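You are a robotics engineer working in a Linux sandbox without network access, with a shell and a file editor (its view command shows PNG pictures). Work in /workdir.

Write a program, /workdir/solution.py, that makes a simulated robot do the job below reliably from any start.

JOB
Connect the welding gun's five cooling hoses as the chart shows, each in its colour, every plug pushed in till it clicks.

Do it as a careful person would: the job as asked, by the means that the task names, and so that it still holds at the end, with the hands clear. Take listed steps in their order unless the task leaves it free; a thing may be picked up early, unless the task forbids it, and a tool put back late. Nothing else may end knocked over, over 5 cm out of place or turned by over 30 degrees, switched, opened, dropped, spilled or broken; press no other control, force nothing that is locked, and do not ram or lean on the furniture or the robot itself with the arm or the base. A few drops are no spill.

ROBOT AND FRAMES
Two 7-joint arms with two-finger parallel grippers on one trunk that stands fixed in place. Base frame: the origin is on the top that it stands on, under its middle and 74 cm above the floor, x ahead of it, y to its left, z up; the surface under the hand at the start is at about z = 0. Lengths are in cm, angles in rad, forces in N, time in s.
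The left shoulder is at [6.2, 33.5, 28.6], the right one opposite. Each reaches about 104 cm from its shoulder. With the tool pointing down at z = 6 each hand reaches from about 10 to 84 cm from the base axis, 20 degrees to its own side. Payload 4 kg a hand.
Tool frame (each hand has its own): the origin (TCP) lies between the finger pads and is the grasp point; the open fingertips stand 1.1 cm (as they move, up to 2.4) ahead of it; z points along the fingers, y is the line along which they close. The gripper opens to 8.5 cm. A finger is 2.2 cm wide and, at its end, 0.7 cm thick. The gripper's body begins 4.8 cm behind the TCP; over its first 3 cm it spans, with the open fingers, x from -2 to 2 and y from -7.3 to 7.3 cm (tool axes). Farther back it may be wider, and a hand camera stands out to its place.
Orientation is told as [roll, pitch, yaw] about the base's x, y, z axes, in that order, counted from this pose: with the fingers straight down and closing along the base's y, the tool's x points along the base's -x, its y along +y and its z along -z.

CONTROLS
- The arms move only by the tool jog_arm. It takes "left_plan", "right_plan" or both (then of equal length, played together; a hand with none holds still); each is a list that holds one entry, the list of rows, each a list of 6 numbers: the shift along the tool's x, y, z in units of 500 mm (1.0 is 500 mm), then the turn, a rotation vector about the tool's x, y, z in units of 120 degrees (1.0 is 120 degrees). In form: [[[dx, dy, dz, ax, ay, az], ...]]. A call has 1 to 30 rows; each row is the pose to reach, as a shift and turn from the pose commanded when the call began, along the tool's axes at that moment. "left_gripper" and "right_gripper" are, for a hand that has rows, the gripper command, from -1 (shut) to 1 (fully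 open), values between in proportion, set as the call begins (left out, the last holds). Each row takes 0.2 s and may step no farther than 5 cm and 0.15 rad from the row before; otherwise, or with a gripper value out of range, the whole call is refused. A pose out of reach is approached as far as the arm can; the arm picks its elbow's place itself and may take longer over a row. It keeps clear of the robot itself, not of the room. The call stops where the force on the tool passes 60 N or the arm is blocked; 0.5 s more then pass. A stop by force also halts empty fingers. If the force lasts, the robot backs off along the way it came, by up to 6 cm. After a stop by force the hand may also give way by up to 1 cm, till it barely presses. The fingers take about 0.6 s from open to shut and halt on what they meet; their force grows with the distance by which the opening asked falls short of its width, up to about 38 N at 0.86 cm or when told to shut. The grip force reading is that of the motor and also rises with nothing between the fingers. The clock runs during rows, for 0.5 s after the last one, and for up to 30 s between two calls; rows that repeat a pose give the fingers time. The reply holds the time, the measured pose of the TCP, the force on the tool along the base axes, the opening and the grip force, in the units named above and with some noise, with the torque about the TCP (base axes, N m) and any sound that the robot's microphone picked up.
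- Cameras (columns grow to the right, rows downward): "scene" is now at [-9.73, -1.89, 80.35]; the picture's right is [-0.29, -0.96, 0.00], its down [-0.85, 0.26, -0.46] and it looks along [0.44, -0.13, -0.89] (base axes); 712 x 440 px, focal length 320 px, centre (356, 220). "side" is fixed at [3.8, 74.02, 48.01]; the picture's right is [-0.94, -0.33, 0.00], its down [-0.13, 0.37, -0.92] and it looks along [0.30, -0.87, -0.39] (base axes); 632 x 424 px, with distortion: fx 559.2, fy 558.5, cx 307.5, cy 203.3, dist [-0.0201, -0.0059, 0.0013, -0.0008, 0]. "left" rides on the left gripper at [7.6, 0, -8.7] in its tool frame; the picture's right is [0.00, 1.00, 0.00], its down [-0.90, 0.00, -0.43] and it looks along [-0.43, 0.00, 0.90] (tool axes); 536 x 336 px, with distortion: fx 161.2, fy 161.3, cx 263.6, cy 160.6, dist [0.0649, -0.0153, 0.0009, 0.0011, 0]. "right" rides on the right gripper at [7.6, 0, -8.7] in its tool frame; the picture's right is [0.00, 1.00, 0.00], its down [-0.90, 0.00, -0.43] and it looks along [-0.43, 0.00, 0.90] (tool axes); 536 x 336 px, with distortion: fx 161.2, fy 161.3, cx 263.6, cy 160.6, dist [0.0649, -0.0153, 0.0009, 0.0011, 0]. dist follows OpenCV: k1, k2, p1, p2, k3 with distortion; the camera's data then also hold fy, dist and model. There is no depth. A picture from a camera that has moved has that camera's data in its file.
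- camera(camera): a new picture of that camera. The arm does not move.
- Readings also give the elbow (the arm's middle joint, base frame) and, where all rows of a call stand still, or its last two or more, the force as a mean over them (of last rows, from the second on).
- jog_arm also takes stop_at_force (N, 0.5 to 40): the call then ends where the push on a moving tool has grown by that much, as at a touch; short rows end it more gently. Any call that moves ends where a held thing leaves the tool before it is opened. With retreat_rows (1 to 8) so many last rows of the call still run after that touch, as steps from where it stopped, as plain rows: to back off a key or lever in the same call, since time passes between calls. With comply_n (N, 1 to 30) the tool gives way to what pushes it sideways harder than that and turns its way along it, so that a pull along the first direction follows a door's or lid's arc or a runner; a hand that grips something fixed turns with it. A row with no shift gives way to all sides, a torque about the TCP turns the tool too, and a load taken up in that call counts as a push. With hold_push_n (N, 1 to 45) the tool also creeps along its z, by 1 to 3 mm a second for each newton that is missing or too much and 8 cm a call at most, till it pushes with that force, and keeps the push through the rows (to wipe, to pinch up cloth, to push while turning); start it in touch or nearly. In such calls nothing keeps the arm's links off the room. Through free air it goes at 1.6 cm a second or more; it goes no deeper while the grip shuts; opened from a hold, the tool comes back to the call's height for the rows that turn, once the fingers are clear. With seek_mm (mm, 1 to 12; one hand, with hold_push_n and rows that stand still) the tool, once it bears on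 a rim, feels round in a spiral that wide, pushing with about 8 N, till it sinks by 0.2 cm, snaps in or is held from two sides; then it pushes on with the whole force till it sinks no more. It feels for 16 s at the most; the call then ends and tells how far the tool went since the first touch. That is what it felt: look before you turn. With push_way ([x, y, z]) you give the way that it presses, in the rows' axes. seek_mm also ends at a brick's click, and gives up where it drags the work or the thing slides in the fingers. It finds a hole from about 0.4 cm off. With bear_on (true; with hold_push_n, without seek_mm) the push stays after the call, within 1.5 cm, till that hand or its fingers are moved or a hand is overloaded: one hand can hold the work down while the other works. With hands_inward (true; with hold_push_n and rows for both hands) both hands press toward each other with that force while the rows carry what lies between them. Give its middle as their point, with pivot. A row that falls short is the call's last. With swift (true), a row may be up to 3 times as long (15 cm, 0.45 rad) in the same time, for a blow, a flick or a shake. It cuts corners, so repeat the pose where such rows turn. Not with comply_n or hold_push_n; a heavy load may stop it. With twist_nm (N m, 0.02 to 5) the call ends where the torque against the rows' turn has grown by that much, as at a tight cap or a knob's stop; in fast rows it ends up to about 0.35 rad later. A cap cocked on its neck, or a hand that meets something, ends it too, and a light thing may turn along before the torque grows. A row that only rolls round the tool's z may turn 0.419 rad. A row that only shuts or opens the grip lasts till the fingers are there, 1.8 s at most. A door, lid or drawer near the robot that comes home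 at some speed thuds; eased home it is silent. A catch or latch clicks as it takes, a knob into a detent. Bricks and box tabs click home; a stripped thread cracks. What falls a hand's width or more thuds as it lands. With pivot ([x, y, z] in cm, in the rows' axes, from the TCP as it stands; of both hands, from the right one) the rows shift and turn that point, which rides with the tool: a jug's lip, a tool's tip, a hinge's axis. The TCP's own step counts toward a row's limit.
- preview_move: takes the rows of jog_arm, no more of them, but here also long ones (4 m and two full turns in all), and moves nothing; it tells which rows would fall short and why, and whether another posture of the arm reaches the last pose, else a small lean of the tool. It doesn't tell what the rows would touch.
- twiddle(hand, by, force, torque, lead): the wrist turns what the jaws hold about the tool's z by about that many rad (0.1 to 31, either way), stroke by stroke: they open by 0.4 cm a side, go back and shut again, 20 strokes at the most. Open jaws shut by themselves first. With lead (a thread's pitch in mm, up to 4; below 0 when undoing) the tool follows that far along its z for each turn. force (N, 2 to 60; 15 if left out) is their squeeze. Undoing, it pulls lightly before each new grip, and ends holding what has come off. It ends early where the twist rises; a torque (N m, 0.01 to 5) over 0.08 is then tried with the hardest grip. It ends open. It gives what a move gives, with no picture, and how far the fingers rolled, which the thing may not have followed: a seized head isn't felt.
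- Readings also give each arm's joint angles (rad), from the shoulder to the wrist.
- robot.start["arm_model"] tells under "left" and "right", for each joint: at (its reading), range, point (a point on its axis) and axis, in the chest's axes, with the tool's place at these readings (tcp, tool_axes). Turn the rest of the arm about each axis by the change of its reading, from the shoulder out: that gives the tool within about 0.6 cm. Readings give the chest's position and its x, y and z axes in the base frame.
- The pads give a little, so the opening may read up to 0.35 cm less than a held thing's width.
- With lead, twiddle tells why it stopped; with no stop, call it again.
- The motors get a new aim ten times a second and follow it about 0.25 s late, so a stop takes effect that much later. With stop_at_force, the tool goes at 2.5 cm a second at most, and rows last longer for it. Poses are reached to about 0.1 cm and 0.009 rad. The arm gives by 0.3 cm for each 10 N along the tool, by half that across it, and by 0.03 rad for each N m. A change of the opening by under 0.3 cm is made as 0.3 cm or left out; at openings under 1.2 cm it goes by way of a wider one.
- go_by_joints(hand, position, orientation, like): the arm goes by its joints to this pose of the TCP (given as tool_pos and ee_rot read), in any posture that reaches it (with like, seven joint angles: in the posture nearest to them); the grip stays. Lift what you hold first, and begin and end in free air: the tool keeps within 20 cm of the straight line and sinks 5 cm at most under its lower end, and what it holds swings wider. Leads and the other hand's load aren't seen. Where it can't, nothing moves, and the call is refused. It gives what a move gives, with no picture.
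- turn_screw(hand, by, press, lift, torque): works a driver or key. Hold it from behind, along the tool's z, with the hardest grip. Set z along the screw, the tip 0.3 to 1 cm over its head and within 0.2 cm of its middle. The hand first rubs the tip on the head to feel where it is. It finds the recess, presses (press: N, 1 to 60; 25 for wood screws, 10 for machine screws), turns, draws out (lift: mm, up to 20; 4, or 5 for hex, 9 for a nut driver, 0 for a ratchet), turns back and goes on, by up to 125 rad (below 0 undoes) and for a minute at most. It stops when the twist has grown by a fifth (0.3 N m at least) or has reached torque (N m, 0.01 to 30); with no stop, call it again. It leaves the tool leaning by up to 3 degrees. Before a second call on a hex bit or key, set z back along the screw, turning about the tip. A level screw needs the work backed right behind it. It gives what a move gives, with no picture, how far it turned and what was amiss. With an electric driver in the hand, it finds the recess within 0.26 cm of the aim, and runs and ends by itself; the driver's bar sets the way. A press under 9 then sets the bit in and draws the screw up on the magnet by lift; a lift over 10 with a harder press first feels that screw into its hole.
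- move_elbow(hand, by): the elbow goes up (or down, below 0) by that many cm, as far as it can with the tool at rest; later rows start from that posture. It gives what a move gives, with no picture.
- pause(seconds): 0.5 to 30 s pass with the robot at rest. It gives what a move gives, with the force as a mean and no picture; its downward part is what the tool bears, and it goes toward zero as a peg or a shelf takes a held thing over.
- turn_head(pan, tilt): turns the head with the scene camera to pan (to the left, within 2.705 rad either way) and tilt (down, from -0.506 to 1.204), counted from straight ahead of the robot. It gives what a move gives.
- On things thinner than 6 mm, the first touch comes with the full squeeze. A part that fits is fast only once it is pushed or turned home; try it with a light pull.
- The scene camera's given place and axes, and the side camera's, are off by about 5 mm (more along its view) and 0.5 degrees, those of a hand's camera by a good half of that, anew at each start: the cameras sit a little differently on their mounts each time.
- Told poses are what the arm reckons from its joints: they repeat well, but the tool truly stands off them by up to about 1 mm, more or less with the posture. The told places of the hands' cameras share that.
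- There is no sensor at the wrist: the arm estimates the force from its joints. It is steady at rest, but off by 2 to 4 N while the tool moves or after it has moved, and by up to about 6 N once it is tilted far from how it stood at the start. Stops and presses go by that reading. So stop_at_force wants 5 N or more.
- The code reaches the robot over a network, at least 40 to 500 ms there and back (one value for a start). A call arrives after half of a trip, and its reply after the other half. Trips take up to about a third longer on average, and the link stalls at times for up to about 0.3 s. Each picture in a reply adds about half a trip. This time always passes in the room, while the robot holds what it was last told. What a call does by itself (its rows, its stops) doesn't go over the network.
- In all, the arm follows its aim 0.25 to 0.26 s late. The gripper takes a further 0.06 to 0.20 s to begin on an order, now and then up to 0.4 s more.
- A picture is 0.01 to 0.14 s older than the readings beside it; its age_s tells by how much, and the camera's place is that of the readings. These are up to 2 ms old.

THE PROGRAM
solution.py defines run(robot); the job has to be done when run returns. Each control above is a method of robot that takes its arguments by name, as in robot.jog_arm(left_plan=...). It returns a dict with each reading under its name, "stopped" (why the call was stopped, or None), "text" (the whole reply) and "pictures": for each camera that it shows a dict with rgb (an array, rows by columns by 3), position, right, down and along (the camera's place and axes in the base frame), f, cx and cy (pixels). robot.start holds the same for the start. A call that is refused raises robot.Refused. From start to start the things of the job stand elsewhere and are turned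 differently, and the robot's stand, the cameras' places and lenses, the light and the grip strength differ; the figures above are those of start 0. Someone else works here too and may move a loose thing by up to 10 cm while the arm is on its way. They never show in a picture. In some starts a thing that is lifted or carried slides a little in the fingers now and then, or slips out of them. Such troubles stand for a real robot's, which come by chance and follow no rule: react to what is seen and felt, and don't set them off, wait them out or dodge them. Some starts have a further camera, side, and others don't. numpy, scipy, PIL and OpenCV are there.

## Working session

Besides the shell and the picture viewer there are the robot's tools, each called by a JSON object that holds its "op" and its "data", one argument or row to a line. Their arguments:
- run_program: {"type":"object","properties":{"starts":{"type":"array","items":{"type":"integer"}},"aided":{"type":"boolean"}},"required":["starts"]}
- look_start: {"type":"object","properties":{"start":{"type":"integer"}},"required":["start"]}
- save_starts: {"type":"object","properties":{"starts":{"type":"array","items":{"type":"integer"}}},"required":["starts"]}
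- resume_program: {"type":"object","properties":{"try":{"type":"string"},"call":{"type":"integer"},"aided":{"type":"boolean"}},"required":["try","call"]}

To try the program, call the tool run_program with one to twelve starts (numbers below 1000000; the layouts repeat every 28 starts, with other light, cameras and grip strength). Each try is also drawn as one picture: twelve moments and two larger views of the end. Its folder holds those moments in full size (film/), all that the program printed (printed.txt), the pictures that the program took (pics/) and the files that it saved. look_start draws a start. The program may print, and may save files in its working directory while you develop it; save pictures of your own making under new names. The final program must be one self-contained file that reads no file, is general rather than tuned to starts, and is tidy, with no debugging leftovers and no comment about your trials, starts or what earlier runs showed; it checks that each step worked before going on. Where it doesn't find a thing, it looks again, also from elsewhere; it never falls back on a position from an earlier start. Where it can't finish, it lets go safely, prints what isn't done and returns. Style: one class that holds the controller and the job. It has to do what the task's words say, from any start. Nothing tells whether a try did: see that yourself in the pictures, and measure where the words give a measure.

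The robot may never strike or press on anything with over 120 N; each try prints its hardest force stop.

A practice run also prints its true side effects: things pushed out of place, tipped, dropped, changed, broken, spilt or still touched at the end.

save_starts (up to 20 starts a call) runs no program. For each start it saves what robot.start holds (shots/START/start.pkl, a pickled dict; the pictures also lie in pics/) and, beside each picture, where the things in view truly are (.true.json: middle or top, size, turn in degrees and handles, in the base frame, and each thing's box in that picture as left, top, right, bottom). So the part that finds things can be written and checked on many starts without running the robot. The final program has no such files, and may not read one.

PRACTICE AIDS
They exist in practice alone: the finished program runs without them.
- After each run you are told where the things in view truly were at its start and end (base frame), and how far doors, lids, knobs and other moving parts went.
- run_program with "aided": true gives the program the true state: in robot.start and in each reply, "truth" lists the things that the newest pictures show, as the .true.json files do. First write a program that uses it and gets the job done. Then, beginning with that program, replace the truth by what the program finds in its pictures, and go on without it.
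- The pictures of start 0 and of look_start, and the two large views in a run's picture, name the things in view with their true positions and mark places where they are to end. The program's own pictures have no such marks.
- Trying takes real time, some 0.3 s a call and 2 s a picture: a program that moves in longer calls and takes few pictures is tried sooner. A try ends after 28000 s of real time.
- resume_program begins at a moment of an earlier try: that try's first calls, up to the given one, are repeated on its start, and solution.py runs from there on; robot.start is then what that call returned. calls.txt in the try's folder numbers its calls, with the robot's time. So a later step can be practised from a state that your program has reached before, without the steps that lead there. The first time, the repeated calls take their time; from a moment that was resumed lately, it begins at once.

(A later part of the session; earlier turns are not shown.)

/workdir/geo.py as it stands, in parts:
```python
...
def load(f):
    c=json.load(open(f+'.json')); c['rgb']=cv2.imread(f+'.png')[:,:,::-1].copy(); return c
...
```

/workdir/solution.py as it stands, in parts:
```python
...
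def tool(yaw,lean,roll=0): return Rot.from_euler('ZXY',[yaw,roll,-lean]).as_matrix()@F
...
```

View /workdir/v/a.png

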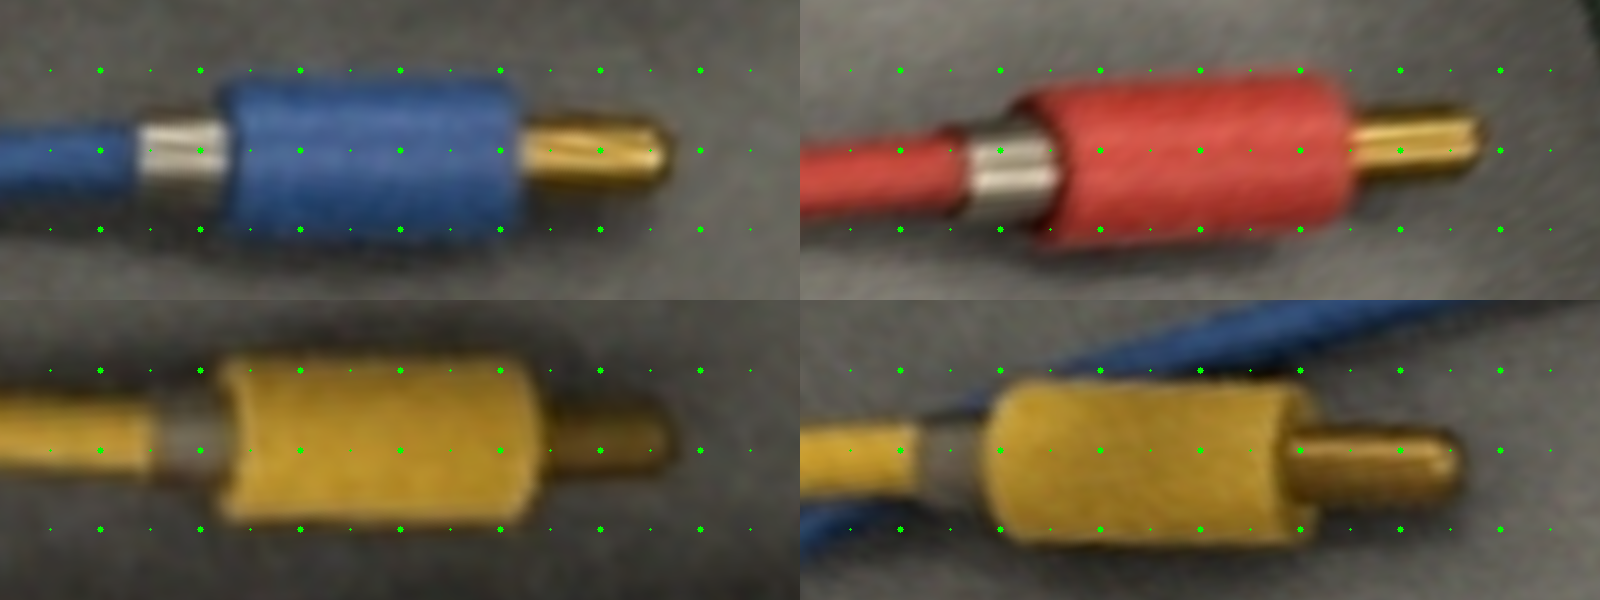

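```bash
cd /workdir; mkdir -p src; cat > src/00_head.py <<'E'
"""Connects the five cooling hoses of the welding gun as its chart shows.

Lengths are in cm, angles in rad and forces in N.  A "stance" of a hand is
[x, y, z, yaw, lean, roll]: the place of the fingertips, the heading of what
they hold, how far they point forward along it and how far they roll round it.
"""
import itertools
from types import SimpleNamespace

import cv2
import numpy as np
from scipy.optimize import least_squares
from scipy.spatial import cKDTree
from scipy.spatial.transform import Rotation

# The chart: colour, left port, right port.  Short loops come before the ones round them.
CHART = (("yellow", "F", "G"), ("blue", "C", "E"), ("blue", "D", "J"),
         ("red", "B", "K"), ("red", "A", "H"))
HOSE_LENGTH = {"yellow": 30.0, "blue": 43.0, "red": 54.0}
HOSE_RADIUS = 0.4

# The gun in its own frame: x into it, y to the left, from the table under the mouth of port A.
PORTS = {"A": (0.0, 4.5), "B": (-4.3, 4.5), "C": (-8.6, 4.5), "D": (-12.9, 4.5),
         "E": (-19.0, 6.0), "F": (-24.0, 6.0), "G": (-30.0, 9.2), "H": (-34.3, 9.2),
         "J": (-39.3, 3.6), "K": (-43.6, 3.6)}
LABEL_FROM_PORT = (0.6, 0.0, 2.18)
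BRASS, GREEN, COPPER = (0.22, -0.65), (-0.07, -0.22), (0.5, -0.5)
GUN_BLOCKS = (((0.6, -15.3, 1.0), (5.0, 2.1, 8.2), BRASS),
              ((0.6, -27.0, 1.0), (11.6, -15.9, 11.9), GREEN),
              ((0.6, -36.5, 7.7), (5.3, -27.4, 12.7), COPPER),
              ((0.6, -45.9, 1.0), (5.3, -27.4, 7.1), COPPER))
GUN_FITTINGS = (((0.2, -50.5, 0.0), (13.0, 4.0, 1.0)), ((1.8, -52.0, 2.5), (4.2, -36.0, 12.6)),
                ((12.0, -44.0, 0.0), (30.0, 0.0, 45.0)))

# A plug along its axis, from the middle of its sleeve.
SLEEVE_RADIUS, SLEEVE_HALF, NIPPLE_TIP, FERRULE_END = 0.8, 1.5, 2.95, -2.35

HANDS = ("left", "right")
FINGERTIP = 2.4
WRIST = 31.0
CAMERA = np.array([7.6, 0.0, -8.7])
FINGERS_DOWN = np.diag([-1.0, 1.0, -1.0])
CAMERA_AHEAD = np.diag([1.0, -1.0, -1.0])
READY_GAP = 3.0


class Trouble(Exception):
    """A step did not work out."""


class HoseJob:
    """The controller and the job."""

    def __init__(self, robot):
        self.robot = robot
        self.now = dict(robot.start)
        chest = np.array(robot.start["chest position"])
        self.shoulder = {hand: chest + robot.start["arm_model"][hand]["point"][1] for hand in HANDS}
        self.mount = {hand: np.zeros(6) for hand in HANDS}
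        self.gun = None
        self.plugged = {}
        self.held = None

E
cat > src/10_motion.py <<'E'
    # ------------------------------------------------------------------ motion

    @staticmethod
    def wrap(angle):
        return (angle + np.pi) % (2 * np.pi) - np.pi

    @staticmethod
    def pose_of(stance):
        """The TCP and the tool axes of a stance, or of an array of stances."""
        stance = np.asarray(stance, float)
        turns = stance[..., [3, 5, 4]] * [1, 1, -1]
        axes = Rotation.from_euler("ZXY", turns).as_matrix() @ CAMERA_AHEAD
        return stance[..., :3] - FINGERTIP * axes[..., 2], axes

    def pose(self, hand):
        axes = Rotation.from_euler("xyz", self.now[hand + "_ee_rot"]).as_matrix() @ FINGERS_DOWN
        return np.array(self.now[hand + "_tool_pos"]), axes

    def stance(self, hand):
        """The present stance, its yaw counted the way in which the wrist is wound."""
        tcp, axes = self.pose(hand)
        yaw, roll, lean = Rotation.from_matrix(axes @ CAMERA_AHEAD).as_euler("ZXY") * [1, 1, -1]
        joints = self.now[hand + "_joint angles"]
        forearm = tcp - WRIST * axes[:, 2] - self.now[hand + "_elbow"]
        wound = joints[6] + joints[4] * np.cos(joints[5])
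        guess = np.arctan2(forearm[1], forearm[0]) + (-wound if hand == "left" else wound)
        return np.r_[tcp + FINGERTIP * axes[:, 2], guess + self.wrap(yaw - guess), lean, roll]

    def gap(self, hand):
        return self.now[hand + "_finger_gap"]

    def force(self, hand):
        return np.array(self.now[hand + "_wrist_force"])

    def jog(self, rows, gaps=None, **options):
        """One call of jog_arm; rows holds each hand's shifts (cm) and turns (rad) in tool axes."""
        unit = [50.0] * 3 + [np.radians(120)] * 3
        for hand, plan in rows.items():
            options[hand + "_plan"] = [(np.asarray(plan) / unit).tolist()]
        for hand, gap in (gaps or {}).items():
            options[hand + "_gripper"] = float(np.clip(gap / 4.25 - 1, -1, 1))
        reply = self.robot.jog_arm(**options)
        self.now = reply
        return reply

    def rows_to(self, hand, stances):
        tcp, axes = self.pose(hand)
        places, turned = self.pose_of(stances)
        return np.hstack([(places - tcp) @ axes, Rotation.from_matrix(axes.T @ turned).as_rotvec()])

    def spread(self, way, step, turn=0.13):
        """Stances along a way, close enough together for one row each."""
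        stances = []
        for start, end in zip(way, way[1:]):
            change = np.asarray(end) - start
            angle = np.linalg.norm(change[3:]) + 0.3 * np.abs(change[4:]).sum()
            shift = np.linalg.norm(change[:3]) + FINGERTIP * np.abs(change[4:]).sum()
            count = int(np.ceil(max(shift / step, angle / turn, 1)))
            stances.extend(start + change * k / count for k in range(1, count + 1))
        return np.array(stances)

    def glide(self, ways, step=4.0, gap=None, **options):
        """Takes each hand through its stances.  Tells whether all arrived without a stop."""
        paths = {hand: self.spread([self.stance(hand), *way], step) for hand, way in ways.items()}
        count = max(len(path) for path in paths.values())
        gaps = None if gap is None else dict.fromkeys(ways, gap)
        for part in np.array_split(np.arange(count), -(-count // 20)):
            rows = {hand: self.rows_to(hand, path[np.minimum(part, len(path) - 1)])
                    for hand, path in paths.items()}
            if self.jog(rows, gaps, **options)["stopped"]:
                return False
            for hand, path in paths.items():
                tcp, axes = self.pose(hand)
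                place, turned = self.pose_of(path[min(part[-1], len(path) - 1)])
                if np.linalg.norm(place - tcp) > 1.5 or np.abs(turned - axes).max() > 0.08:
                    return False
        return True

    def set_gap(self, hand, gap):
        self.jog({hand: np.zeros((2, 6))}, {hand: gap})

    def reach_margin(self, hand, stances):
        """How far (cm) the wrist stays inside the shell that it can reach round the shoulder."""
        tcp, axes = self.pose_of(stances)
        arm = tcp - WRIST * axes[..., 2] - self.shoulder[hand]
        distance = np.linalg.norm(arm, axis=-1)
        wound = np.abs(np.asarray(stances)[..., 3] - np.arctan2(arm[..., 1], arm[..., 0]))
        return np.minimum(np.minimum(distance - 25.5, 72.0 - distance), 15 * (2.7 - wound))

    def looking_from(self, camera, yaw, lean, roll=0.0):
        """The stance that brings the hand's camera to a place."""
        stance = np.array([0.0, 0.0, 0.0, yaw, lean, roll])
        tcp, axes = self.pose_of(stance)
        stance[:3] = camera - tcp - axes @ CAMERA
        return stance

E
cat > src/20_camera.py <<'E'
    # ----------------------------------------------------------------- cameras

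    def look(self, camera):
        """A new picture, with its camera's place corrected as far as that is known."""
        picture = self.robot.camera(camera=camera)["pictures"][camera]
        view = SimpleNamespace(
            camera=camera, rgb=np.asarray(picture["rgb"], np.float32),
            told_origin=np.array(picture["position"], float),
            told_axes=np.array([picture[key] for key in ("right", "down", "along")], float).T,
            focal=np.array([picture["f"], picture.get("fy", picture["f"])]),
            centre=np.array([picture["cx"], picture["cy"]]),
            dist=np.array(picture.get("dist", np.zeros(5)), float))
        view.free = np.ones(view.rgb.shape[:2], np.float32)
        self.place(view, np.zeros(6))
        if camera in HANDS:
            view.tcp, view.tool = self.pose(camera)
            self.hide_fingers(view, self.gap(camera) / 2)
            self.place(view, self.mount[camera])
        return view

    @staticmethod
    def place(view, error):
        view.axes = view.told_axes @ Rotation.from_rotvec(error[:3]).as_matrix()
        view.origin = view.told_origin + view.told_axes @ error[3:]

    def hide_fingers(self, view, half_gap):
        side = np.array([(1.2, half_gap + 1.3, 3.1), (1.7, half_gap + 1.7, -0.2),
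                         (1.7, half_gap + 3.6, -1.3), (1.9, 7.6, -5.8)])
        outline = np.vstack([side[::-1] * [1, -1, 1], side])
        corners = self.project(view, view.tcp + outline @ view.tool.T, anywhere=True)
        cv2.fillPoly(view.free, [np.vstack([corners, [[9000, 9000], [-9000, 9000]]]).astype(np.int32)], 0)

    @staticmethod
    def project(view, points, anywhere=False):
        """Pixels of points; what the lens cannot see falls far outside the picture."""
        local = (points - view.origin) @ view.axes
        depth = np.maximum(local[..., 2], 1e-3)
        x, y = local[..., 0] / depth, local[..., 1] / depth
        k1, k2, p1, p2, k3 = view.dist
        square = np.minimum(x * x + y * y, 4.5)
        scale = 1 + square * (k1 + square * (k2 + square * k3))
        if not anywhere:
            x, y = np.clip(x, -50, 50), np.clip(y, -50, 50)
        bent = np.stack([x * scale + 2 * p1 * x * y + p2 * (square + 2 * x * x),
                         y * scale + 2 * p2 * x * y + p1 * (square + 2 * y * y)], -1)
        return bent * view.focal + view.centre

    @staticmethod
    def sample(image, pixels):
        """The values of an image at any array of pixels, zero outside it."""
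        flat = pixels.reshape(-1, 2).astype(np.float32)
        count = len(flat)
        padded = np.zeros((count // 1024 + 1, 1024, 2), np.float32)
        padded.reshape(-1, 2)[:count] = flat
        values = cv2.remap(image, padded, None, cv2.INTER_LINEAR)
        return values.reshape(-1, *image.shape[2:])[:count].reshape(pixels.shape[:-1] + image.shape[2:])

    def chroma(self, view):
        """Log ratios of red and of blue to green, with the grey table as zero."""
        light = np.log(view.rgb + 6)
        ratios = light[..., [0, 2]] - light[..., [1]]
        table = np.stack(np.meshgrid(np.arange(8.0, 40), np.arange(-55.0, 15), 0.0), -1).reshape(-1, 3)
        pixels = self.project(view, table)
        seen = self.sample(view.free, pixels) > 0.99
        if seen.sum() > 50:
            ratios -= np.median(self.sample(ratios, pixels[seen]), axis=0)
        return ratios

E
cat > src/30_gun.py <<'E'
    # --------------------------------------------------------------------- gun

    def from_gun(self, points, gun=None):
        """Points of the gun's frame in the base frame; gun is its x, y and yaw."""
        x, y, yaw = np.moveaxis(self.gun if gun is None else gun, -1, 0)
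        u, v, z = np.moveaxis(np.asarray(points, float), -1, 0)
        cos, sin = np.cos(yaw), np.sin(yaw)
        return np.stack(np.broadcast_arrays(x + cos * u - sin * v, y + sin * u + cos * v, z), -1)

    def to_gun(self, points):
        return (points - [*self.gun[:2], 0]) @ Rotation.from_rotvec([0, 0, self.gun[2]]).as_matrix()

    def port(self, name):
        return self.from_gun([0.0, *PORTS[name]])

    def match_blocks(self, views, near, span):
        """The pose at which the gun's brass, green and copper blocks fit the pictures, and how well."""
        maps = []
        for view in views:
            ratios = cv2.GaussianBlur(self.chroma(view), (0, 0), 0.7)
            for low, high, colour in GUN_BLOCKS:
                along, across = ratios @ np.float32(colour), ratios @ np.float32([-colour[1], colour[0]])
                like = np.clip(along / (0.6 * np.dot(colour, colour)), 0, 1)
                like *= np.exp(-(np.arctan2(across, along) / 0.35) ** 2) * view.free
                edges = ((low[0] + 0.3, high[2]), (high[0] - 0.3, high[2]), (low[0], low[2] + 0.4))
                points = [(u, v, z) for v in np.linspace(low[1] + 0.3, high[1] - 0.3, 6) for u, z in edges]
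                maps.append((view, like.astype(np.float32), np.array(points)))
        best = np.array(near, float)
        for reach, step in ((span, (1.5, 1.5, 0.05)), ((2, 2, 0.06), (0.25, 0.25, 0.01))):
            steps = [np.arange(-a, a + b / 2, b) for a, b in zip(reach, step)]
            poses = best + np.stack(np.meshgrid(*steps), -1).reshape(-1, 1, 3)
            score = np.mean([self.sample(like, self.project(view, self.from_gun(points, poses))).mean(1)
                             for view, like, points in maps], axis=0)
            best = poses[score.argmax(), 0]
        return best, score.max()

    def find_gun(self):
        for head in (None, (-0.25, 0.95), (0.35, 0.95), (-0.8, 0.95)):
            if head:
                self.glide({hand: [np.array([40, self.shoulder[hand][1] * 1.2, 40, 0, 0, 0])] for hand in HANDS})
                self.now = self.robot.turn_head(pan=head[0], tilt=head[1])
            gun, score = self.match_blocks([self.look("scene")], (50, 10, 0), (24, 42, 0.3))
            if score > 0.5:
                self.gun = gun
                return
        raise Trouble("the welding gun was not found")

    def find_labels(self, view, slack):
        """Pixels of the white port labels that lie within slack of where they are expected."""
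        cell = 0.07
        v, z = np.meshgrid(np.arange(8, -52, -cell), np.arange(18, -1, -cell))
        pixels = self.project(view, self.from_gun(np.stack([np.full_like(v, LABEL_FROM_PORT[0]), v, z], -1)))
        white = self.sample(np.ascontiguousarray(view.rgb[..., 2]), pixels)
        seen = cv2.erode(self.sample(view.free, pixels), np.ones((37, 41))) > 0.99
        across, up = np.abs(np.meshgrid(np.arange(-19, 20) * cell, np.arange(-17, 18) * cell))
        plate = cv2.GaussianBlur(np.float32((across < 1.04) & (up < 0.9)), (0, 0), 2)
        round_letter = np.float32((across > 0.58) | (up > 0.74))
        match = cv2.matchTemplate(white, plate, cv2.TM_CCOEFF_NORMED, mask=round_letter)
        match = np.pad(np.nan_to_num(match, nan=0, posinf=0, neginf=0), ((17, 17), (19, 19))) * seen
        cells = {name: np.int32([(18 - height - LABEL_FROM_PORT[2]) / cell, (8 - side) / cell])
                 for name, (side, height) in PORTS.items()}

        def window(image, middle, half):
            return image[middle[0] - half:middle[0] + half + 1, middle[1] - half:middle[1] + half + 1]

        half = int(slack / cell)
        loose = cv2.GaussianBlur(cv2.dilate(np.clip(match, 0, 1) ** 4, np.ones((7, 7))), (0, 0), 3)
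        total = sum(window(loose, middle, half) for middle in cells.values())
        shift = np.array(np.unravel_index(total.argmax(), total.shape)) - half
        found = {}
        for name, middle in cells.items():
            near = window(match, middle + shift, 8)
            peak = middle + shift - 8 + np.unravel_index(near.argmax(), near.shape)
            top = window(match, peak, 1)
            if top.min() > 0.7 and top[1, 1] == top.max():
                lines = (top[1], top[:, 1])
                fine = [(a - c) / (2 * (a - 2 * b + c) - 1e-9) for a, b, c in lines]
                found[name] = self.sample(pixels.astype(np.float32), peak[::-1] + np.array(fine))
        return found

    def fit_gun(self, views):
        """Finds the gun's pose and how each camera sits on its hand, from the labels."""
        def misfit(state):
            parts = [state[3:] / np.tile([0.006] * 3 + [0.3] * 3, 2), (state[:3] - self.gun) / [5, 5, 0.2]]
            for view in views:
                self.place(view, state[3:].reshape(2, 6)[HANDS.index(view.camera)])
                for name, pixel in view.labels.items():
                    label = self.from_gun(np.add([0.0, *PORTS[name]], LABEL_FROM_PORT), state[:3])
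                    parts.append((self.project(view, label) - pixel) / 0.3)
            return np.concatenate(parts)

        for slack in (2.0, 0.5):
            for view in views:
                view.labels = self.find_labels(view, slack)
            fit = least_squares(misfit, np.r_[self.gun, self.mount["left"], self.mount["right"]], loss="soft_l1")
            errors = np.abs(misfit(fit.x)[15:])
            self.gun, self.mount = fit.x[:3], dict(zip(HANDS, fit.x[3:].reshape(2, 6)))
        counts = [sum(len(view.labels) for view in views if view.camera == hand) for hand in HANDS]
        return min(counts) >= 8 and np.median(errors) < 1.5

    def measure_gun(self):
        """Shows the labels to both hand cameras from several sides."""
        def stance(back, side, height, yaw, lean):
            return self.looking_from(self.from_gun([-back, side, height]), self.gun[2] + yaw, lean)

        views = []
        for left, right in (((17, -2, 24, 1.9, 0.0), (17, -42, 24, -1.9, 0.0)),
                            ((18, -14, 24, -1.9, 0.15), (14, -52, 26, -0.8, 0.3)),
                            ((14, 8, 26, 0.8, 0.3), (18, -30, 24, 1.9, 0.15))):
            pass
E
python3 - <<'E'
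import pickle
d=pickle.load(open('/workdir/shots/0/start.pkl','rb'))
print([k for k in d])
E
```

```text
['stopped', 'text', 'time_s', 'left_tool_pos', 'left_ee_rot', 'left_wrist_force', 'left_torque', 'left_finger_gap', 'left_grip_force', 'left_joint angles', 'left_elbow', 'right_tool_pos', 'right_ee_rot', 'right_wrist_force', 'right_torque', 'right_finger_gap', 'right_grip_force', 'right_joint angles', 'right_elbow', 'chest position', 'chest axes', 'head pan, tilt', 'pictures', 'arm_model']
```

```bash
cd /workdir; python3 - <<'E'
s=open('src/30_gun.py').read()
i=s.index('    def measure_gun')
s=s[:i]+'''    def measure_gun(self):
        """Shows the labels to both hand cameras from several sides."""
        views = []
        for back in (16, 21, 12):
            for outlooks in (((back, 2, 25, 1.6, 0.0), (back, -45, 25, -1.6, 0.0)),
                             ((back, -22, 25, -1.6, 0.0), (back, -52, 27, -0.9, 0.25)),
                             ((back, 8, 27, 0.9, 0.25), (back, -20, 25, 1.6, 0.0))):
                views += self.look_from(outlooks)
            self.gun = self.match_blocks(views, self.gun, (4.5, 3, 0.05))[0]
            if self.fit_gun(views):
                return
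        raise Trouble("the gun's ports could not be measured")

    def look_from(self, outlooks):
        """A picture by each hand, from (distance before the gun, side, height, yaw, lean)."""
        ways = {}
        for hand, (back, side, height, yaw, lean) in zip(HANDS, outlooks):
            stance = self.looking_from(self.from_gun([-back, side, height]), self.gun[2] + yaw, lean)
            ways[hand] = self.eased(hand, [stance])
        self.glide(ways, gap=READY_GAP)
        return [self.look(hand) for hand in HANDS]

'''
open('src/30_gun.py','w').write(s)
s=open('src/10_motion.py').read()
i=s.index('    def looking_from')
s=s[:i]+'''    def eased(self, hand, way, start=None):
        """A way in short steps, the hand tilted about its fingertips where it would not reach."""
        stances = self.spread([self.stance(hand) if start is None else start, *way], 3.9, 0.128)
        for _ in range(4):
            tcp, axes = self.pose_of(stances)
            arm = tcp - WRIST * axes[..., 2] - self.shoulder[hand]
            flat = np.linalg.norm(arm[:, :2], axis=1)
            near, far = (np.sqrt(np.maximum(limit ** 2 - arm[:, 2] ** 2, 0)) for limit in (27.5, 70.0))
            tilt = np.clip((np.clip(flat, near, far) - flat) / (WRIST + FINGERTIP), -0.15, 0.15)
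            bearing = np.arctan2(arm[:, 1], arm[:, 0]) - stances[:, 3]
            stances[:, 4] -= tilt * np.cos(bearing)
            stances[:, 5] -= tilt * np.sin(bearing)
        return list(stances)

'''+s[i:]
open('src/10_motion.py','w').write(s)
E
cat > src/50_plan.py <<'E'
    # ---------------------------------------------------------------- planning

    @staticmethod
    def hand_balls(gap):
        """The hand as balls in the tool frame: x, y, z, radius."""
        half = gap / 2
        side = [(x, half + 0.45, z, 0.45) for x in (-0.7, 0.7) for z in (2.0, 1.2, 0.2, -0.9)]
        side += [(0, half + 1.5, -2.6, 1.5), (0, 1.5, -6.5, 2.0), (6.0, 3.5, -16.0, 2.0)]
        side += [(x, y, z, 1.1) for x in (-0.8, 0.8) for y, z in ((half / 2 + 4.0, -4.6), (half / 4 + 5.5, -7.0))]
        middle = [(0, 0, -12.5, 4.1), (0, 0, -18, 4.7), (0, 0, -25, 4.7), (8, 0, -10, 2.3), (-4.7, 0, -10.2, 2.0)]
        return np.array(side + [(x, -y, z, r) for x, y, z, r in side] + middle)

    def balls_at(self, stances, gap):
        balls = self.hand_balls(gap)
        tcp, axes = self.pose_of(np.atleast_2d(stances))
        return tcp[:, None] + np.einsum("sij,bj->sbi", axes, balls[:, :3]), balls[:, 3]

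    @staticmethod
    def box_distance(points, low, high):
        outside = np.maximum(np.subtract(low, points), points - high)
        return np.linalg.norm(np.maximum(outside, 0), axis=-1) + np.minimum(outside.max(-1), 0)

    def room_distance(self, points):
        """The distance of points from the gun, the chart, the caddy and the robot's own stand."""
        local = self.to_gun(points)
        gun = [self.box_distance(local, *box[:2]) for box in GUN_BLOCKS + GUN_FITTINGS]
        return np.min(gun + [self.box_distance(points, *box) for box in self.furniture], axis=0)

    def clearance(self, stances, gap):
        centres, radii = self.balls_at(stances, gap)
        return (self.room_distance(centres) - radii).min(1)

    @staticmethod
    def grip_depth(height, lean, roll):
        """How far the fingertips can pass a round thing at this height without touching the table."""
        corner = 1.1 * np.abs(np.sin(lean)) + 1.5 * np.abs(np.sin(roll))
        return np.minimum((height - 0.1 - corner) / (np.cos(lean) * np.cos(roll)), 0.7)

    def grip_stances(self, hand, at, yaw, leans, rolls):
        """Stances that pinch a point of a plug or hose, for all these leans and rolls."""
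        arm = at - self.shoulder[hand]
        facing = np.arctan2(arm[1], arm[0])
        stances = np.array([[*at, facing + self.wrap(yaw - facing), lean, roll] for lean in leans for roll in rolls])
        depth = self.grip_depth(at[2], stances[:, 4], stances[:, 5])
        stances[:, :3] += depth[:, None] * self.pose_of(stances)[1][..., 2]
        return stances, depth

    def port_stance(self, name, grip, roll, short):
        """The stance that holds a plug on the axis of a port, that much short of its seat."""
        stance = np.array([0, 0, 0, self.gun[2], grip.lean, roll])
        tcp, axes = self.pose_of(stance)
        stance[:3] = self.from_gun([-SLEEVE_HALF - short, *PORTS[name]]) - tcp - axes @ grip.middle
        return stance

    def port_roll(self, hand, name, grip):
        """The best roll of the hand at a port and its cost, which is infinite if none will do."""
        rolls = np.linspace(-0.5, 0.5, 11)
        stances = np.array([self.port_stance(name, grip, roll, short) for short in (0, 4) for roll in rolls])
        centres, radii = self.balls_at(stances, READY_GAP)
        room = (self.room_distance(centres) - radii).min(1)
        for other in self.plugged:
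            stub = self.from_gun([(-back, *PORTS[other]) for back in range(7)])
            apart = np.linalg.norm(centres[:, :, None] - stub, axis=-1).min(2) - radii - SLEEVE_RADIUS
            room = np.minimum(room, apart.min(1))
        room, reach = room.reshape(2, -1).min(0), self.reach_margin(hand, stances).reshape(2, -1).min(0)
        cost = 4 * np.abs(rolls) + 0.4 * np.maximum(5 - reach, 0) + 3 * np.maximum(0.7 - room, 0)
        cost[(room < 0.1) | (reach < 0.5)] = np.inf
        return rolls[cost.argmin()], cost.min()

    def grip_of(self, stance, plug):
        """How a plug sits in a hand at this stance: its middle in the tool frame and the hand's lean on it."""
        tcp, axes = self.pose_of(stance)
        middle, axis = (plug.at - tcp) @ axes, plug.axis @ axes
        return SimpleNamespace(middle=middle * [1, 0, 1], lean=np.arctan2(axis[2], axis[0]))

    def plan_connection(self, plug, name, hands=HANDS):
        """The cheapest way to take a plug and bring it to a port, or None."""
        best = None
        for hand, lean in itertools.product(hands, (0.15, 0.3, 0.45, 0.6)):
            yaw = np.arctan2(plug.axis[1], plug.axis[0])
            stances, depth = self.grip_stances(hand, plug.at, yaw, [lean], np.linspace(-0.24, 0.24, 5))
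            raised = stances + [0, 0, 8, 0, 0, 0]
            reach = np.minimum(self.reach_margin(hand, stances), self.reach_margin(hand, raised))
            room = np.minimum(self.clearance(stances, READY_GAP), self.clearance(raised, READY_GAP))
            cost = 5 * np.abs(stances[:, 5]) + 4 * abs(lean - 0.33) + 0.4 * np.maximum(5 - reach, 0)
            cost += 2 * np.maximum(1.2 - room, 0)
            cost[(depth < 0.05) | (reach < 0.5) | (room < 0.35)] = np.inf
            stance = stances[cost.argmin()]
            total = cost.min()
            if total < np.inf:
                total += self.port_roll(hand, name, self.grip_of(stance, plug))[1]
            if total < (best.cost if best else np.inf):
                best = SimpleNamespace(hand=hand, stance=stance, plug=plug, port=name, cost=total)
        return best

E
cat > src/60_act.py <<'E'
    # ----------------------------------------------------------------- actions

    def parked(self, hand):
        return np.array([30.0, 30.0 if hand == "left" else -44.0, 48.0, 0.0, 0.0, 0.0])

    def hover(self, hand, stance):
        """Parks the other hand and brings this one over a stance."""
        other = HANDS[hand == "left"]
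        here = self.stance(hand)
        over = stance + [0, 0, 9, 0, 0, 0]
        high = np.r_[over[:2], max(over[2], 17.0), over[3:]]
        self.glide({other: self.eased(other, [self.parked(other)])})
        return self.glide({hand: self.eased(hand, [np.r_[here[:2], max(here[2], 17.0), here[3:]], high, over])}, gap=READY_GAP)

    def route(self, hand, name, grip, roll):
        """The way of a lifted plug to the front of its port, round the loops that are there already."""
        here = self.stance(hand)
        back, side, _ = self.to_gun(here[:3]) * [-1, 1, 1]
        goal = self.port_stance(name, grip, roll, 2.0)
        port_side, height = PORTS[name]
        crossed = [other for other in self.plugged if (PORTS[other][0] - side) * (PORTS[other][0] - port_side) < 0]
        out = 22.0 if crossed else 12.0
        turn = self.gun[2] - here[3]
        way = [np.r_[self.from_gun([-max(back, out), side, max(here[2], 6.0)]), here[3] + 0.3 * turn, grip.lean, 0],
               np.r_[self.from_gun([-out, port_side, height + 5]), goal[3:]],
               np.r_[self.from_gun([-7.0, port_side, height + 4]), goal[3:]]]
        return self.eased(hand, way) + [self.port_stance(name, grip, roll, 3.0)]

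    def connect(self, plan):
        hand, name = plan.hand, plan.port
        self.hover(hand, plan.stance)
        self.glide({hand: [plan.stance + [0, 0, 2, 0, 0, 0]]})
        self.glide({hand: [plan.stance]}, step=1.0)
        stance = self.stance(hand)
        self.set_gap(hand, 0)
        grip = self.grip_of(stance, plan.plug)
        self.glide({hand: [stance + [0, 0, 3, 0, 0, 0]]}, step=1.5)
        self.look(hand)
        roll = self.port_roll(hand, name, grip)[0]
        self.glide({hand: self.route(hand, name, grip, roll)}, step=3.0)
        self.look(hand)
        self.glide({hand: [self.port_stance(name, grip, roll, 1.9)]}, step=0.6)
        way = self.pose(hand)[1].T @ [np.cos(self.gun[2]), np.sin(self.gun[2]), 0]
        reply = self.jog({hand: np.zeros((5, 6))}, hold_push_n=28, seek_mm=4, push_way=way.tolist())
        if "snap" in reply.get("heard", ""):
            self.plugged[name] = plan.plug.colour
        self.jog({hand: [np.r_[-way * k, 0, 0, 0] for k in (0.5, 1.0, 1.4)]})
        self.set_gap(hand, READY_GAP)
        here = self.stance(hand)
        self.glide({hand: self.eased(hand, [here + [-1, 0, 3, 0, 0, 0], np.r_[here[0] - 4, here[1], 18, here[3:]]])}, step=3)
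        return name in self.plugged

E
cat > dev1.py <<'E'

import pickle, time
class Dev(HoseJob):
    npic=0; nsurvey=0
    def jog(self, rows, gaps=None, **o):
        r=super().jog(rows,gaps,**o)
        extra=[l for l in r['text'].split('\n') if not l.startswith(('left_','right_','chest','head','time_s','left joints','right joints'))]
        for h in rows:
            print(f"  {r['time_s']:.1f} {h[0]} n={len(rows[h])} st",np.round(self.stance(h),2).tolist(),'F',r[h+'_wrist_force'],'gap',r[h+'_finger_gap'],'q',np.round(r[h+'_joint angles'],1).tolist(),'el',round(r[h+'_elbow'][1]),{k:v for k,v in o.items() if k!='push_way'} or '',*extra,file=LOG)
        if extra: print(r['time_s'],extra)
        return r
    def look(self,camera):
        orig=self.robot.camera; box={}
        def cam(camera):
            box['r']=orig(camera=camera); return box['r']
        real=self.robot
        self.robot=SimpleNamespace(camera=cam)
        try: v=super().look(camera)
        finally: self.robot=real
        v.truth=box['r'].get('truth'); v.time=self.now['time_s']; v.n=self.npic; self.npic+=1
        if camera in HANDS: v.gap=self.gap(camera)
        d={k:x for k,x in vars(v).items() if k not in('rgb','free')}; d['rgb']=v.rgb.astype(np.uint8); d['gun']=self.gun; d['plugged']=dict(self.plugged); d['tag']=getattr(self,'tag','')
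        d['rgb']=cv2.imencode('.png',d['rgb'])[1]
        pickle.dump(d,open(f'view{v.n:03d}.pkl','wb'))
        return v
    def survey_views(self):
        views=[]
        self.tag=f'survey{self.nsurvey}'; self.nsurvey+=1
        for o in (((5,0,33,0,-0.15),(5,-44,33,0,-0.15)),((22,4,33,1.57,-0.1),(25,-22,33,-1.57,0.1)),((25,-8,33,1.57,0.1),(24,-50,33,-1.57,-0.1))):
            views+=self.look_from(o)
        self.tag=''
        return views
    def true_plugs(self,views):
        hoses={}
        for v in views:
            T=v.truth['things'] if isinstance(v.truth,dict) else v.truth
            for t in T:
                hoses[(t['name'],tuple(np.round(t['centre'],0)))]=t
        T=list(hoses.values()); plugs=[]
        for t in T:
            if 'hose plug' in t['name']:
                col=t['name'].split()[0]; c=np.array(t['centre'])
                if any(np.linalg.norm(p.centre-c)<0.5 for p in plugs): continue
                best=min(((abs(np.linalg.norm(np.array(k)-c)-2.4),i,np.array(k)) for i,h in enumerate(T) if h['name']==col+' cooling hose' for k in h['corners']),key=lambda x:x[0])
                a=c-best[2]; a/=np.linalg.norm(a)
                plugs.append(SimpleNamespace(colour=col,centre=c,at=c-0.3*a,axis=a,hose=best[1],res=best[0],t=t))
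        return plugs
    def run(self):
        self.furniture=[((-6,-5.5,0),(9,5.5,14)),((1,28,0),(11,38,35)),((1,-38,0),(11,-28,35))]
        self.find_gun(); print('coarse',self.gun)
        self.measure_gun(); print('gun',self.gun.round(3),{h:m.round(3).tolist() for h,m in self.mount.items()})
        for col,a,b in CHART:
            mate=None
            for name in (a,b):
                views=self.survey_views(); self.look('scene')
                plugs=self.true_plugs(views)
                for p in plugs: p.port=next((n for n in self.plugged if np.linalg.norm(self.port(n)-p.at)<2.5),None)
                free=[p for p in plugs if p.colour==col and not p.port]
                print(name,[(p.colour[0],p.hose,p.centre.tolist(),round(float(np.arctan2(p.axis[1],p.axis[0])),2),round(p.res,1)) for p in plugs if not p.port])
                if name==a:
                    free=[p for p in free if any(q.hose==p.hose and q.at[1]<p.at[1] for q in free)]
                    free.sort(key=lambda p:-p.at[0])
                else:
                    h=[p.hose for p in plugs if p.port==a]
                    free=[p for p in free if p.hose in h]
                plans=[x for x in (self.plan_connection(p,name) for p in free) if x]
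                if not plans: print('NO PLAN',name); break
                plan=plans[0]; print('plan',plan.hand,plan.stance.round(2),round(plan.cost,1))
                self.tag='connect'+name
                ok=self.connect(plan); print('ok',ok,self.now['time_s'])
                if not ok: break
        self.survey_views(); self.look('scene')
LOG=open('log.txt','w')
def run(robot):
    try: Dev(robot).run()
    finally: LOG.flush()
E
cat src/*.py dev1.py > solution.py; python3 -c "import ast;ast.parse(open('solution.py').read())"
```

```text
(no output)
```

{"op": "run_program", "data": {
  "starts": [6],
  "aided": true
}}

```text
start 6: the program ran to its end; ended at 286 s after 165 calls; force stops 0; side effects: none; picture: runs/008_start6/film.png
truly, at the start (base frame, cm): blue cooling hose middle [23.2, -1.0, 0.7]; blue hose plug middle [27.6, 22.5, 0.8], turned 165.0 degrees; blue hose plug middle [20.1, -24.5, 0.8], turned -10.0 degrees; blue cooling hose middle [35.8, -6.9, 0.4]; blue hose plug middle [34.3, 17.0, 0.8], turned -178.0 degrees; blue hose plug middle [38.4, -30.7, 0.8], turned 8.0 degrees; yellow cooling hose middle [41.4, 6.6, 0.5]; yellow hose plug middle [38.7, 23.8, 0.8], turned 178.0 degrees; yellow hose plug middle [43.5, -10.7, 0.8], turned 180.0 degrees; red cooling hose middle [21.6, -3.2, 1.1]; red hose plug middle [20.0, 26.1, 0.8], turned 7.0 degrees; red hose plug middle [22.9, -32.4, 0.8], turned 173.0 degrees; red cooling hose middle [31.7, -2.7, 0.4]; red hose plug middle [31.6, 26.7, 0.8], turned 4.0 degrees; red hose plug middle [30.7, -32.1, 0.8], turned 0.0 degrees
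truly, at the end (base frame, cm): blue cooling hose middle [23.2, -1.0, 0.8]; blue hose plug middle [27.5, 22.5, 0.8], turned 166.0 degrees; blue hose plug middle [20.1, -24.5, 0.8], turned -10.0 degrees; blue cooling hose middle [34.7, -6.1, 0.4]; blue hose plug middle [39.4, 17.2, 0.8], turned -2.0 degrees; blue hose plug middle [34.0, -29.8, 0.8], turned 3.0 degrees; yellow cooling hose middle [33.8, -13.8, 0.8]; yellow hose plug middle [37.7, 3.1, 0.8], turned 165.0 degrees; yellow hose plug middle [29.9, -30.8, 0.8], turned -10.0 degrees; red cooling hose middle [21.5, -3.1, 1.1]; red hose plug middle [20.0, 26.1, 0.8], turned 6.0 degrees; red hose plug middle [22.9, -32.4, 0.8], turned 171.0 degrees; red cooling hose middle [28.8, 0.0, 0.9]; red hose plug middle [45.0, 23.2, 0.9], turned -45.0 degrees; red hose plug middle [24.8, -27.8, 0.8], turned -172.0 degrees
6.2, 5.5, 4.1], 0.04, np.float64(0.1)), ('b', 3, [36.2, -28.1, 0.8], -1.14, np.float64(0.0)), ('y', 6, [36.4, 3.3, 0.8], 1.28, np.float64(0.0)), ('y', 6, [28.7, -30.5, 0.8], -1.7, np.float64(0.0)), ('r', 9, [20.0, 26.1, 0.8], 1.65, np.float64(0.0)), ('r', 9, [22.9, -32.4, 0.8], -1.45, np.float64(0.0)), ('r', 12, [31.6, 26.7, 0.8], 1.57, np.float64(0.0)), ('r', 12, [26.9, -31.9, 0.8], -1.66, np.float64(0.1))]
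plan left [31.6  26.52  0.43  1.57  0.3   0.  ] 0.1
204.8 ['the left tool went since the first touch: [0.67, 0.01, 0.07]', 'stopped in row 5 (left hand): it sank and bears again, or is held from two sides; the commanded pose is now the measured one']
ok False 210.0
221.7 ['left hand out of reach, approached as far as the arm can: row 2 (row 2: the arm would meet the other arm; short by 1.4 cm and 0.017 rad)']
A [('b', 0, [27.6, 22.5, 0.8], 1.33, np.float64(0.1)), ('b', 0, [20.1, -24.5, 0.8], -1.74, np.float64(0.1)), ('b', 3, [39.3, 17.2, 0.8], 1.36, np.float64(0.0)), ('b', 3, [34.0, -29.8, 0.8], -1.48, np.float64(0.1)), ('y', 6, [37.7, 3.1, 0.8], 1.32, np.float64(0.0)), ('y', 6, [29.9, -30.8, 0.8], -1.74, np.float64(0.1)), ('r', 9, [20.0, 26.1, 0.8], 1.65, np.float64(0.0)), ('r', 9, [22.9, -32.4, 0.8], -1.45, np.float64(0.0)), ('r', 12, [44.3, 19.0, 0.9], 0.82, np.float64(0.1)), ('r', 12, [27.5, -33.4, 0.8], -1.29, np.float64(0.1))]
plan right [44.2  18.9   0.43  0.82  0.3   0.  ] 0.2
248.9 ['the right tool went since the first touch: [1.3, 0.05, 0.12]', 'heard: snap', 'stopped in row 5 (right hand): it sank and bears again, or is held from two sides; the commanded pose is now the measured one']
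250.3 ['heard: pop']
ok True 255.2
269.4 ['left hand out of reach, approached as far as the arm can: row 3 (row 3: the arm would meet the other arm; short by 2.9 cm and 0.052 rad)']
H [('b', 0, [27.5, 22.5, 0.8], 1.37, np.float64(0.1)), ('b', 0, [20.1, -24.5, 0.8], -1.74, np.float64(0.1)), ('b', 3, [39.4, 17.2, 0.8], 1.32, np.float64(0.0)), ('b', 3, [34.0, -29.8, 0.8], -1.48, np.float64(0.1)), ('y', 6, [37.7, 3.1, 0.8], 1.32, np.float64(0.0)), ('y', 6, [29.9, -30.8, 0.8], -1.74, np.float64(0.1)), ('r', 9, [20.0, 26.1, 0.8], 1.65, np.float64(0.0)), ('r', 9, [22.9, -32.4, 0.8], -1.45, np.float64(0.0)), ('r', 12, [45.0, 23.2, 0.9], 0.69, np.float64(0.0)), ('r', 12, [24.8, -27.8, 0.8], -1.41, np.float64(0.0))]
NO PLAN H
284.5 ['left hand out of reach, approached as far as the arm can: row 3 (row 3: the arm would meet the other arm; short by 3.0 cm and 0.052 rad)']
```

```bash
cd /workdir; R=runs/008_start6; grep -v "^[A-K] \[" $R/printed.txt | cut -c1-220 | head -30; grep -n "hold_push" -B3 -A3 $R/log.txt | cut -c1-210
```

```text
coarse [5.000e+01 1.775e+01 1.000e-02]
gun [48.436 18.544  0.   ] {'left': [0.001, -0.0, 0.0, 0.029, 0.226, 0.078], 'right': [0.005, 0.002, -0.001, 0.332, -0.056, -0.456]}
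35.5 ['left hand out of reach, approached as far as the arm can: row 2 (row 2: the arm would meet the other arm; short by 2.7 cm and 0.052 rad)']
plan left [38.73 23.62  0.43  1.74  0.3   0.  ] 0.1
58.8 ['the left tool went since the first touch: [0.76, -0.02, 0.07]', 'stopped in row 5 (left hand): it sank and bears again, or is held from two sides; the commanded pose is now the measured one']
ok False 63.8
77.9 ['left hand out of reach, approached as far as the arm can: row 3 (row 3: the arm would meet the other arm; short by 2.8 cm and 0.052 rad)']
plan right [34.32 16.82  0.43  1.65  0.3   0.  ] 0.1
108.6 ['the right tool went since the first touch: [0.82, 0.0, 0.11]', 'stopped in row 5 (right hand): it sank and bears again, or is held from two sides; the commanded pose is now the measured one']
ok False 113.9
124.3 ['left hand out of reach, approached as far as the arm can: row 2 (row 2: the arm would meet the other arm; short by 2.8 cm and 0.052 rad)']
plan left [40.72 17.83  0.43  1.13  0.3   0.  ] 0.1
147.5 ['the left tool went since the first touch: [1.31, -0.02, 0.1]', 'heard: snap', 'stopped in row 5 (left hand): it sank and bears again, or is held from two sides; the commanded pose is now the measured one']
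148.9 ['heard: pop']
ok True 152.7
169.3 ['left hand out of reach, approached as far as the arm can: row 3 (row 3: the arm would meet the other arm; short by 2.9 cm and 0.052 rad)']
NO PLAN J
182.3 ['left hand out of reach, approached as far as the arm can: row 3 (row 3: the arm would meet the other arm; short by 2.7 cm and 0.052 rad)']
plan left [31.6  26.52  0.43  1.57  0.3   0.  ] 0.1
204.8 ['the left tool went since the first touch: [0.67, 0.01, 0.07]', 'stopped in row 5 (left hand): it sank and bears again, or is held from two sides; the commanded pose is now the measured one']
ok False 210.0
221.7 ['left hand out of reach, approached as far as the arm can: row 2 (row 2: the arm would meet the other arm; short by 1.4 cm and 0.017 rad)']
plan right [44.2  18.9   0.43  0.82  0.3   0.  ] 0.2
248.9 ['the right tool went since the first touch: [1.3, 0.05, 0.12]', 'heard: snap', 'stopped in row 5 (right hand): it sank and bears again, or is held from two sides; the commanded pose is now the measured one']
250.3 ['heard: pop']
ok True 255.2
269.4 ['left hand out of reach, approached as far as the arm can: row 3 (row 3: the arm would meet the other arm; short by 2.9 cm and 0.052 rad)']
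NO PLAN H
284.5 ['left hand out of reach, approached as far as the arm can: row 3 (row 3: the arm would meet the other arm; short by 3.0 cm and 0.052 rad)']
24-  48.2 l n=2 st [38.82, 23.54, 3.46, 1.74, 0.3, 0.0] F [-1.9, 0.0, -1.5] gap 1.55 q [0.4, 0.6, -0.1, 2.0, 0.4, 0.7, -2.6] el 23 
25-  53.1 l n=19 st [43.89, -5.52, 5.4, -0.0, 0.3, 0.0] F [-1.3, -0.5, -1.5] gap 1.55 q [0.6, 0.8, -0.5, 1.7, 0.9, 0.8, -1.6] el 16 
26-  54.9 l n=3 st [45.09, -5.39, 5.6, -0.0, 0.3, 0.0] F [-1.9, -1.8, -1.2] gap 1.55 q [0.6, 0.8, -0.5, 1.7, 0.9, 0.8, -1.6] el 16 
27:  58.8 l n=5 st [46.8, -5.46, 5.72, -0.0, 0.26, 0.02] F [-2.1, 0.0, -1.9] gap 1.55 q [0.6, 0.8, -0.5, 1.6, 0.8, 0.8, -1.5] el 17 {'hold_push_n': 28, 'seek_mm': 4} the left tool went since the first touch: [0
28-  60.1 l n=3 st [45.39, -5.4, 5.82, -0.0, 0.26, 0.02] F [-0.8, -0.7, -1.7] gap 1.55 q [0.6, 0.8, -0.5, 1.6, 0.8, 0.8, -1.5] el 17 
29-  61.5 l n=2 st [45.38, -5.4, 5.81, -0.0, 0.26, 0.02] F [-0.7, -0.5, -1.3] gap 3.04 q [0.6, 0.8, -0.5, 1.6, 0.8, 0.8, -1.5] el 17 
30-  63.8 l n=8 st [41.44, -5.47, 18.05, -0.0, 0.26, 0.01] F [-0.3, -1.6, -2.2] gap 3.04 q [0.6, 0.6, -0.6, 1.6, 0.6, 1.1, -1.4] el 21 
--
43-  96.4 r n=3 st [34.25, 16.91, 3.44, 1.65, 0.3, -0.0] F [-0.2, 0.3, -1.2] gap 1.55 q [0.8, 0.8, -0.2, 1.7, -0.1, 0.5, 0.8] el -12 
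44-  101.1 r n=18 st [44.16, 9.94, 4.15, 0.0, 0.3, -0.0] F [-1.5, 0.5, -0.9] gap 1.55 q [1.4, 0.9, 0.7, 1.6, -0.4, 0.7, -0.6] el -1 
45-  102.6 r n=2 st [45.15, 9.9, 4.1, -0.0, 0.3, 0.0] F [-1.5, 0.2, -1.2] gap 1.55 q [1.4, 0.9, 0.7, 1.6, -0.4, 0.7, -0.6] el -2 
46:  108.6 r n=5 st [46.83, 9.94, 4.24, 0.01, 0.22, -0.0] F [-3.4, 0.9, -0.9] gap 1.55 q [1.2, 0.9, 0.6, 1.5, -0.4, 0.8, -0.6] el -2 {'hold_push_n': 28, 'seek_mm': 4} the right tool went since the first touch: 
47-  110.0 r n=3 st [45.41, 9.87, 4.4, 0.0, 0.22, 0.0] F [-1.3, 1.6, -0.6] gap 1.55 q [1.3, 0.9, 0.6, 1.5, -0.4, 0.8, -0.6] el -2 
48-  111.4 r n=2 st [45.41, 9.9, 4.4, 0.0, 0.22, 0.0] F [-1.2, 1.7, -0.5] gap 3.04 q [1.3, 0.9, 0.6, 1.5, -0.4, 0.8, -0.6] el -2 
49-  113.9 r n=8 st [41.39, 9.95, 17.94, 0.0, 0.22, 0.0] F [-1.1, 0.8, -0.3] gap 3.04 q [1.4, 0.7, 0.7, 1.5, -0.3, 1.0, -0.7] el -8 
--
61-  137.4 l n=2 st [40.83, 17.93, 3.4, 1.13, 0.3, -0.0] F [-0.6, -0.7, -1.4] gap 1.6 q [0.1, 0.8, -0.8, 2.0, 1.1, 1.0, -2.7] el 30 
62-  141.3 l n=14 st [44.0, 5.53, 3.98, -0.01, 0.3, -0.0] F [0.0, -0.4, -1.3] gap 1.6 q [0.1, 0.9, -1.0, 2.0, 1.4, 0.9, -1.9] el 30 
63-  143.1 l n=3 st [45.24, 5.74, 4.06, 0.0, 0.3, -0.0] F [-0.1, -1.4, -0.9] gap 1.6 q [0.1, 0.9, -1.0, 2.0, 1.4, 0.9, -1.9] el 30 
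64:  147.5 l n=5 st [47.31, 5.63, 4.12, -0.0, 0.21, 0.01] F [-2.1, -0.8, -1.4] gap 1.6 q [0.1, 0.9, -1.0, 1.8, 1.2, 1.0, -1.7] el 31 {'hold_push_n': 28, 'seek_mm': 4} the left tool went since the first touch: [
65-  148.9 l n=3 st [45.96, 5.62, 4.16, -0.0, 0.21, 0.01] F [0.2, -0.6, -3.7] gap 1.6 q [0.1, 0.9, -1.0, 1.9, 1.2, 1.0, -1.7] el 31  heard: pop
66-  150.3 l n=2 st [45.96, 5.63, 4.28, -0.0, 0.21, 0.01] F [0.8, 0.5, -2.0] gap 3.04 q [0.1, 0.9, -1.0, 1.9, 1.2, 1.0, -1.7] el 31 
67-  152.7 l n=8 st [41.87, 5.68, 18.0, -0.0, 0.21, 0.01] F [-0.1, -0.2, -0.9] gap 3.04 q [-0.0, 0.7, -1.3, 1.8, 0.9, 1.2, -1.5] el 34 
--
85-  194.9 l n=3 st [31.62, 26.43, 3.5, 1.57, 0.3, -0.0] F [-1.2, -0.1, -0.8] gap 1.55 q [0.3, 0.5, -0.3, 2.3, 0.7, 0.6, -2.8] el 26 
86-  199.4 l n=17 st [44.11, 14.3, 4.02, 0.0, 0.3, -0.0] F [-1.2, -0.4, -1.8] gap 1.55 q [0.2, 0.6, -0.5, 2.2, 1.3, 0.4, -1.8] el 28 
87-  201.0 l n=2 st [45.19, 14.28, 4.18, 0.0, 0.3, 0.0] F [-1.4, -0.9, -0.3] gap 1.55 q [0.2, 0.6, -0.5, 2.2, 1.2, 0.5, -1.7] el 29 
88:  204.8 l n=5 st [46.87, 14.27, 4.22, -0.01, 0.26, 0.01] F [-2.3, -0.6, -1.7] gap 1.55 q [0.1, 0.6, -0.6, 2.1, 1.1, 0.5, -1.5] el 30 {'hold_push_n': 28, 'seek_mm': 4} the left tool went since the first touch
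89-  206.1 l n=3 st [45.45, 14.29, 4.29, -0.01, 0.25, 0.01] F [0.2, -1.5, -1.9] gap 1.55 q [0.2, 0.6, -0.6, 2.1, 1.1, 0.5, -1.5] el 30 
90-  207.6 l n=2 st [45.44, 14.28, 4.28, -0.01, 0.25, 0.01] F [0.4, -1.4, -1.3] gap 3.04 q [0.2, 0.6, -0.6, 2.1, 1.1, 0.5, -1.5] el 30 
91-  210.0 l n=8 st [41.42, 14.23, 17.99, -0.01, 0.26, 0.01] F [-1.6, -1.6, -1.4] gap 3.04 q [-0.1, 0.3, -0.9, 2.0, 0.6, 0.8, -1.1] el 35 
--
104-  238.4 r n=3 st [44.13, 18.95, 3.44, 0.82, 0.3, 0.0] F [-2.0, 1.2, -1.0] gap 1.6 q [1.1, 0.8, 0.2, 1.5, -0.2, 0.5, 0.0] el -6 
105-  242.6 r n=12 st [44.1, 18.58, 3.97, -0.0, 0.38, 0.0] F [-1.9, 0.6, 0.1] gap 1.6 q [1.5, 1.0, 0.7, 1.4, -0.3, 0.7, -0.9] el 2 
106-  244.1 r n=2 st [45.22, 18.59, 3.99, -0.0, 0.38, 0.0] F [-2.3, 1.4, -0.7] gap 1.6 q [1.4, 1.0, 0.7, 1.3, -0.3, 0.8, -0.9] el 2 
107:  248.9 r n=5 st [47.32, 18.51, 4.09, -0.0, 0.3, -0.03] F [-2.7, 0.6, -1.1] gap 1.6 q [1.3, 1.0, 0.6, 1.2, -0.3, 0.9, -0.8] el 2 {'hold_push_n': 28, 'seek_mm': 4} the right tool went since the first touch: 
108-  250.3 r n=3 st [46.0, 18.51, 4.08, -0.01, 0.3, -0.03] F [0.4, 1.2, -2.6] gap 1.6 q [1.3, 1.0, 0.6, 1.2, -0.3, 0.9, -0.8] el 2  heard: pop
109-  252.1 r n=2 st [45.96, 18.53, 4.19, -0.0, 0.29, -0.03] F [-0.8, 1.0, -0.7] gap 3.04 q [1.3, 1.0, 0.6, 1.2, -0.3, 0.9, -0.8] el 2 
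110-  255.2 r n=8 st [41.94, 18.51, 17.85, -0.0, 0.29, -0.03] F [-1.2, 0.8, -0.9] gap 3.04 q [1.4, 0.8, 0.7, 1.1, -0.2, 1.2, -0.9] el -3 
```

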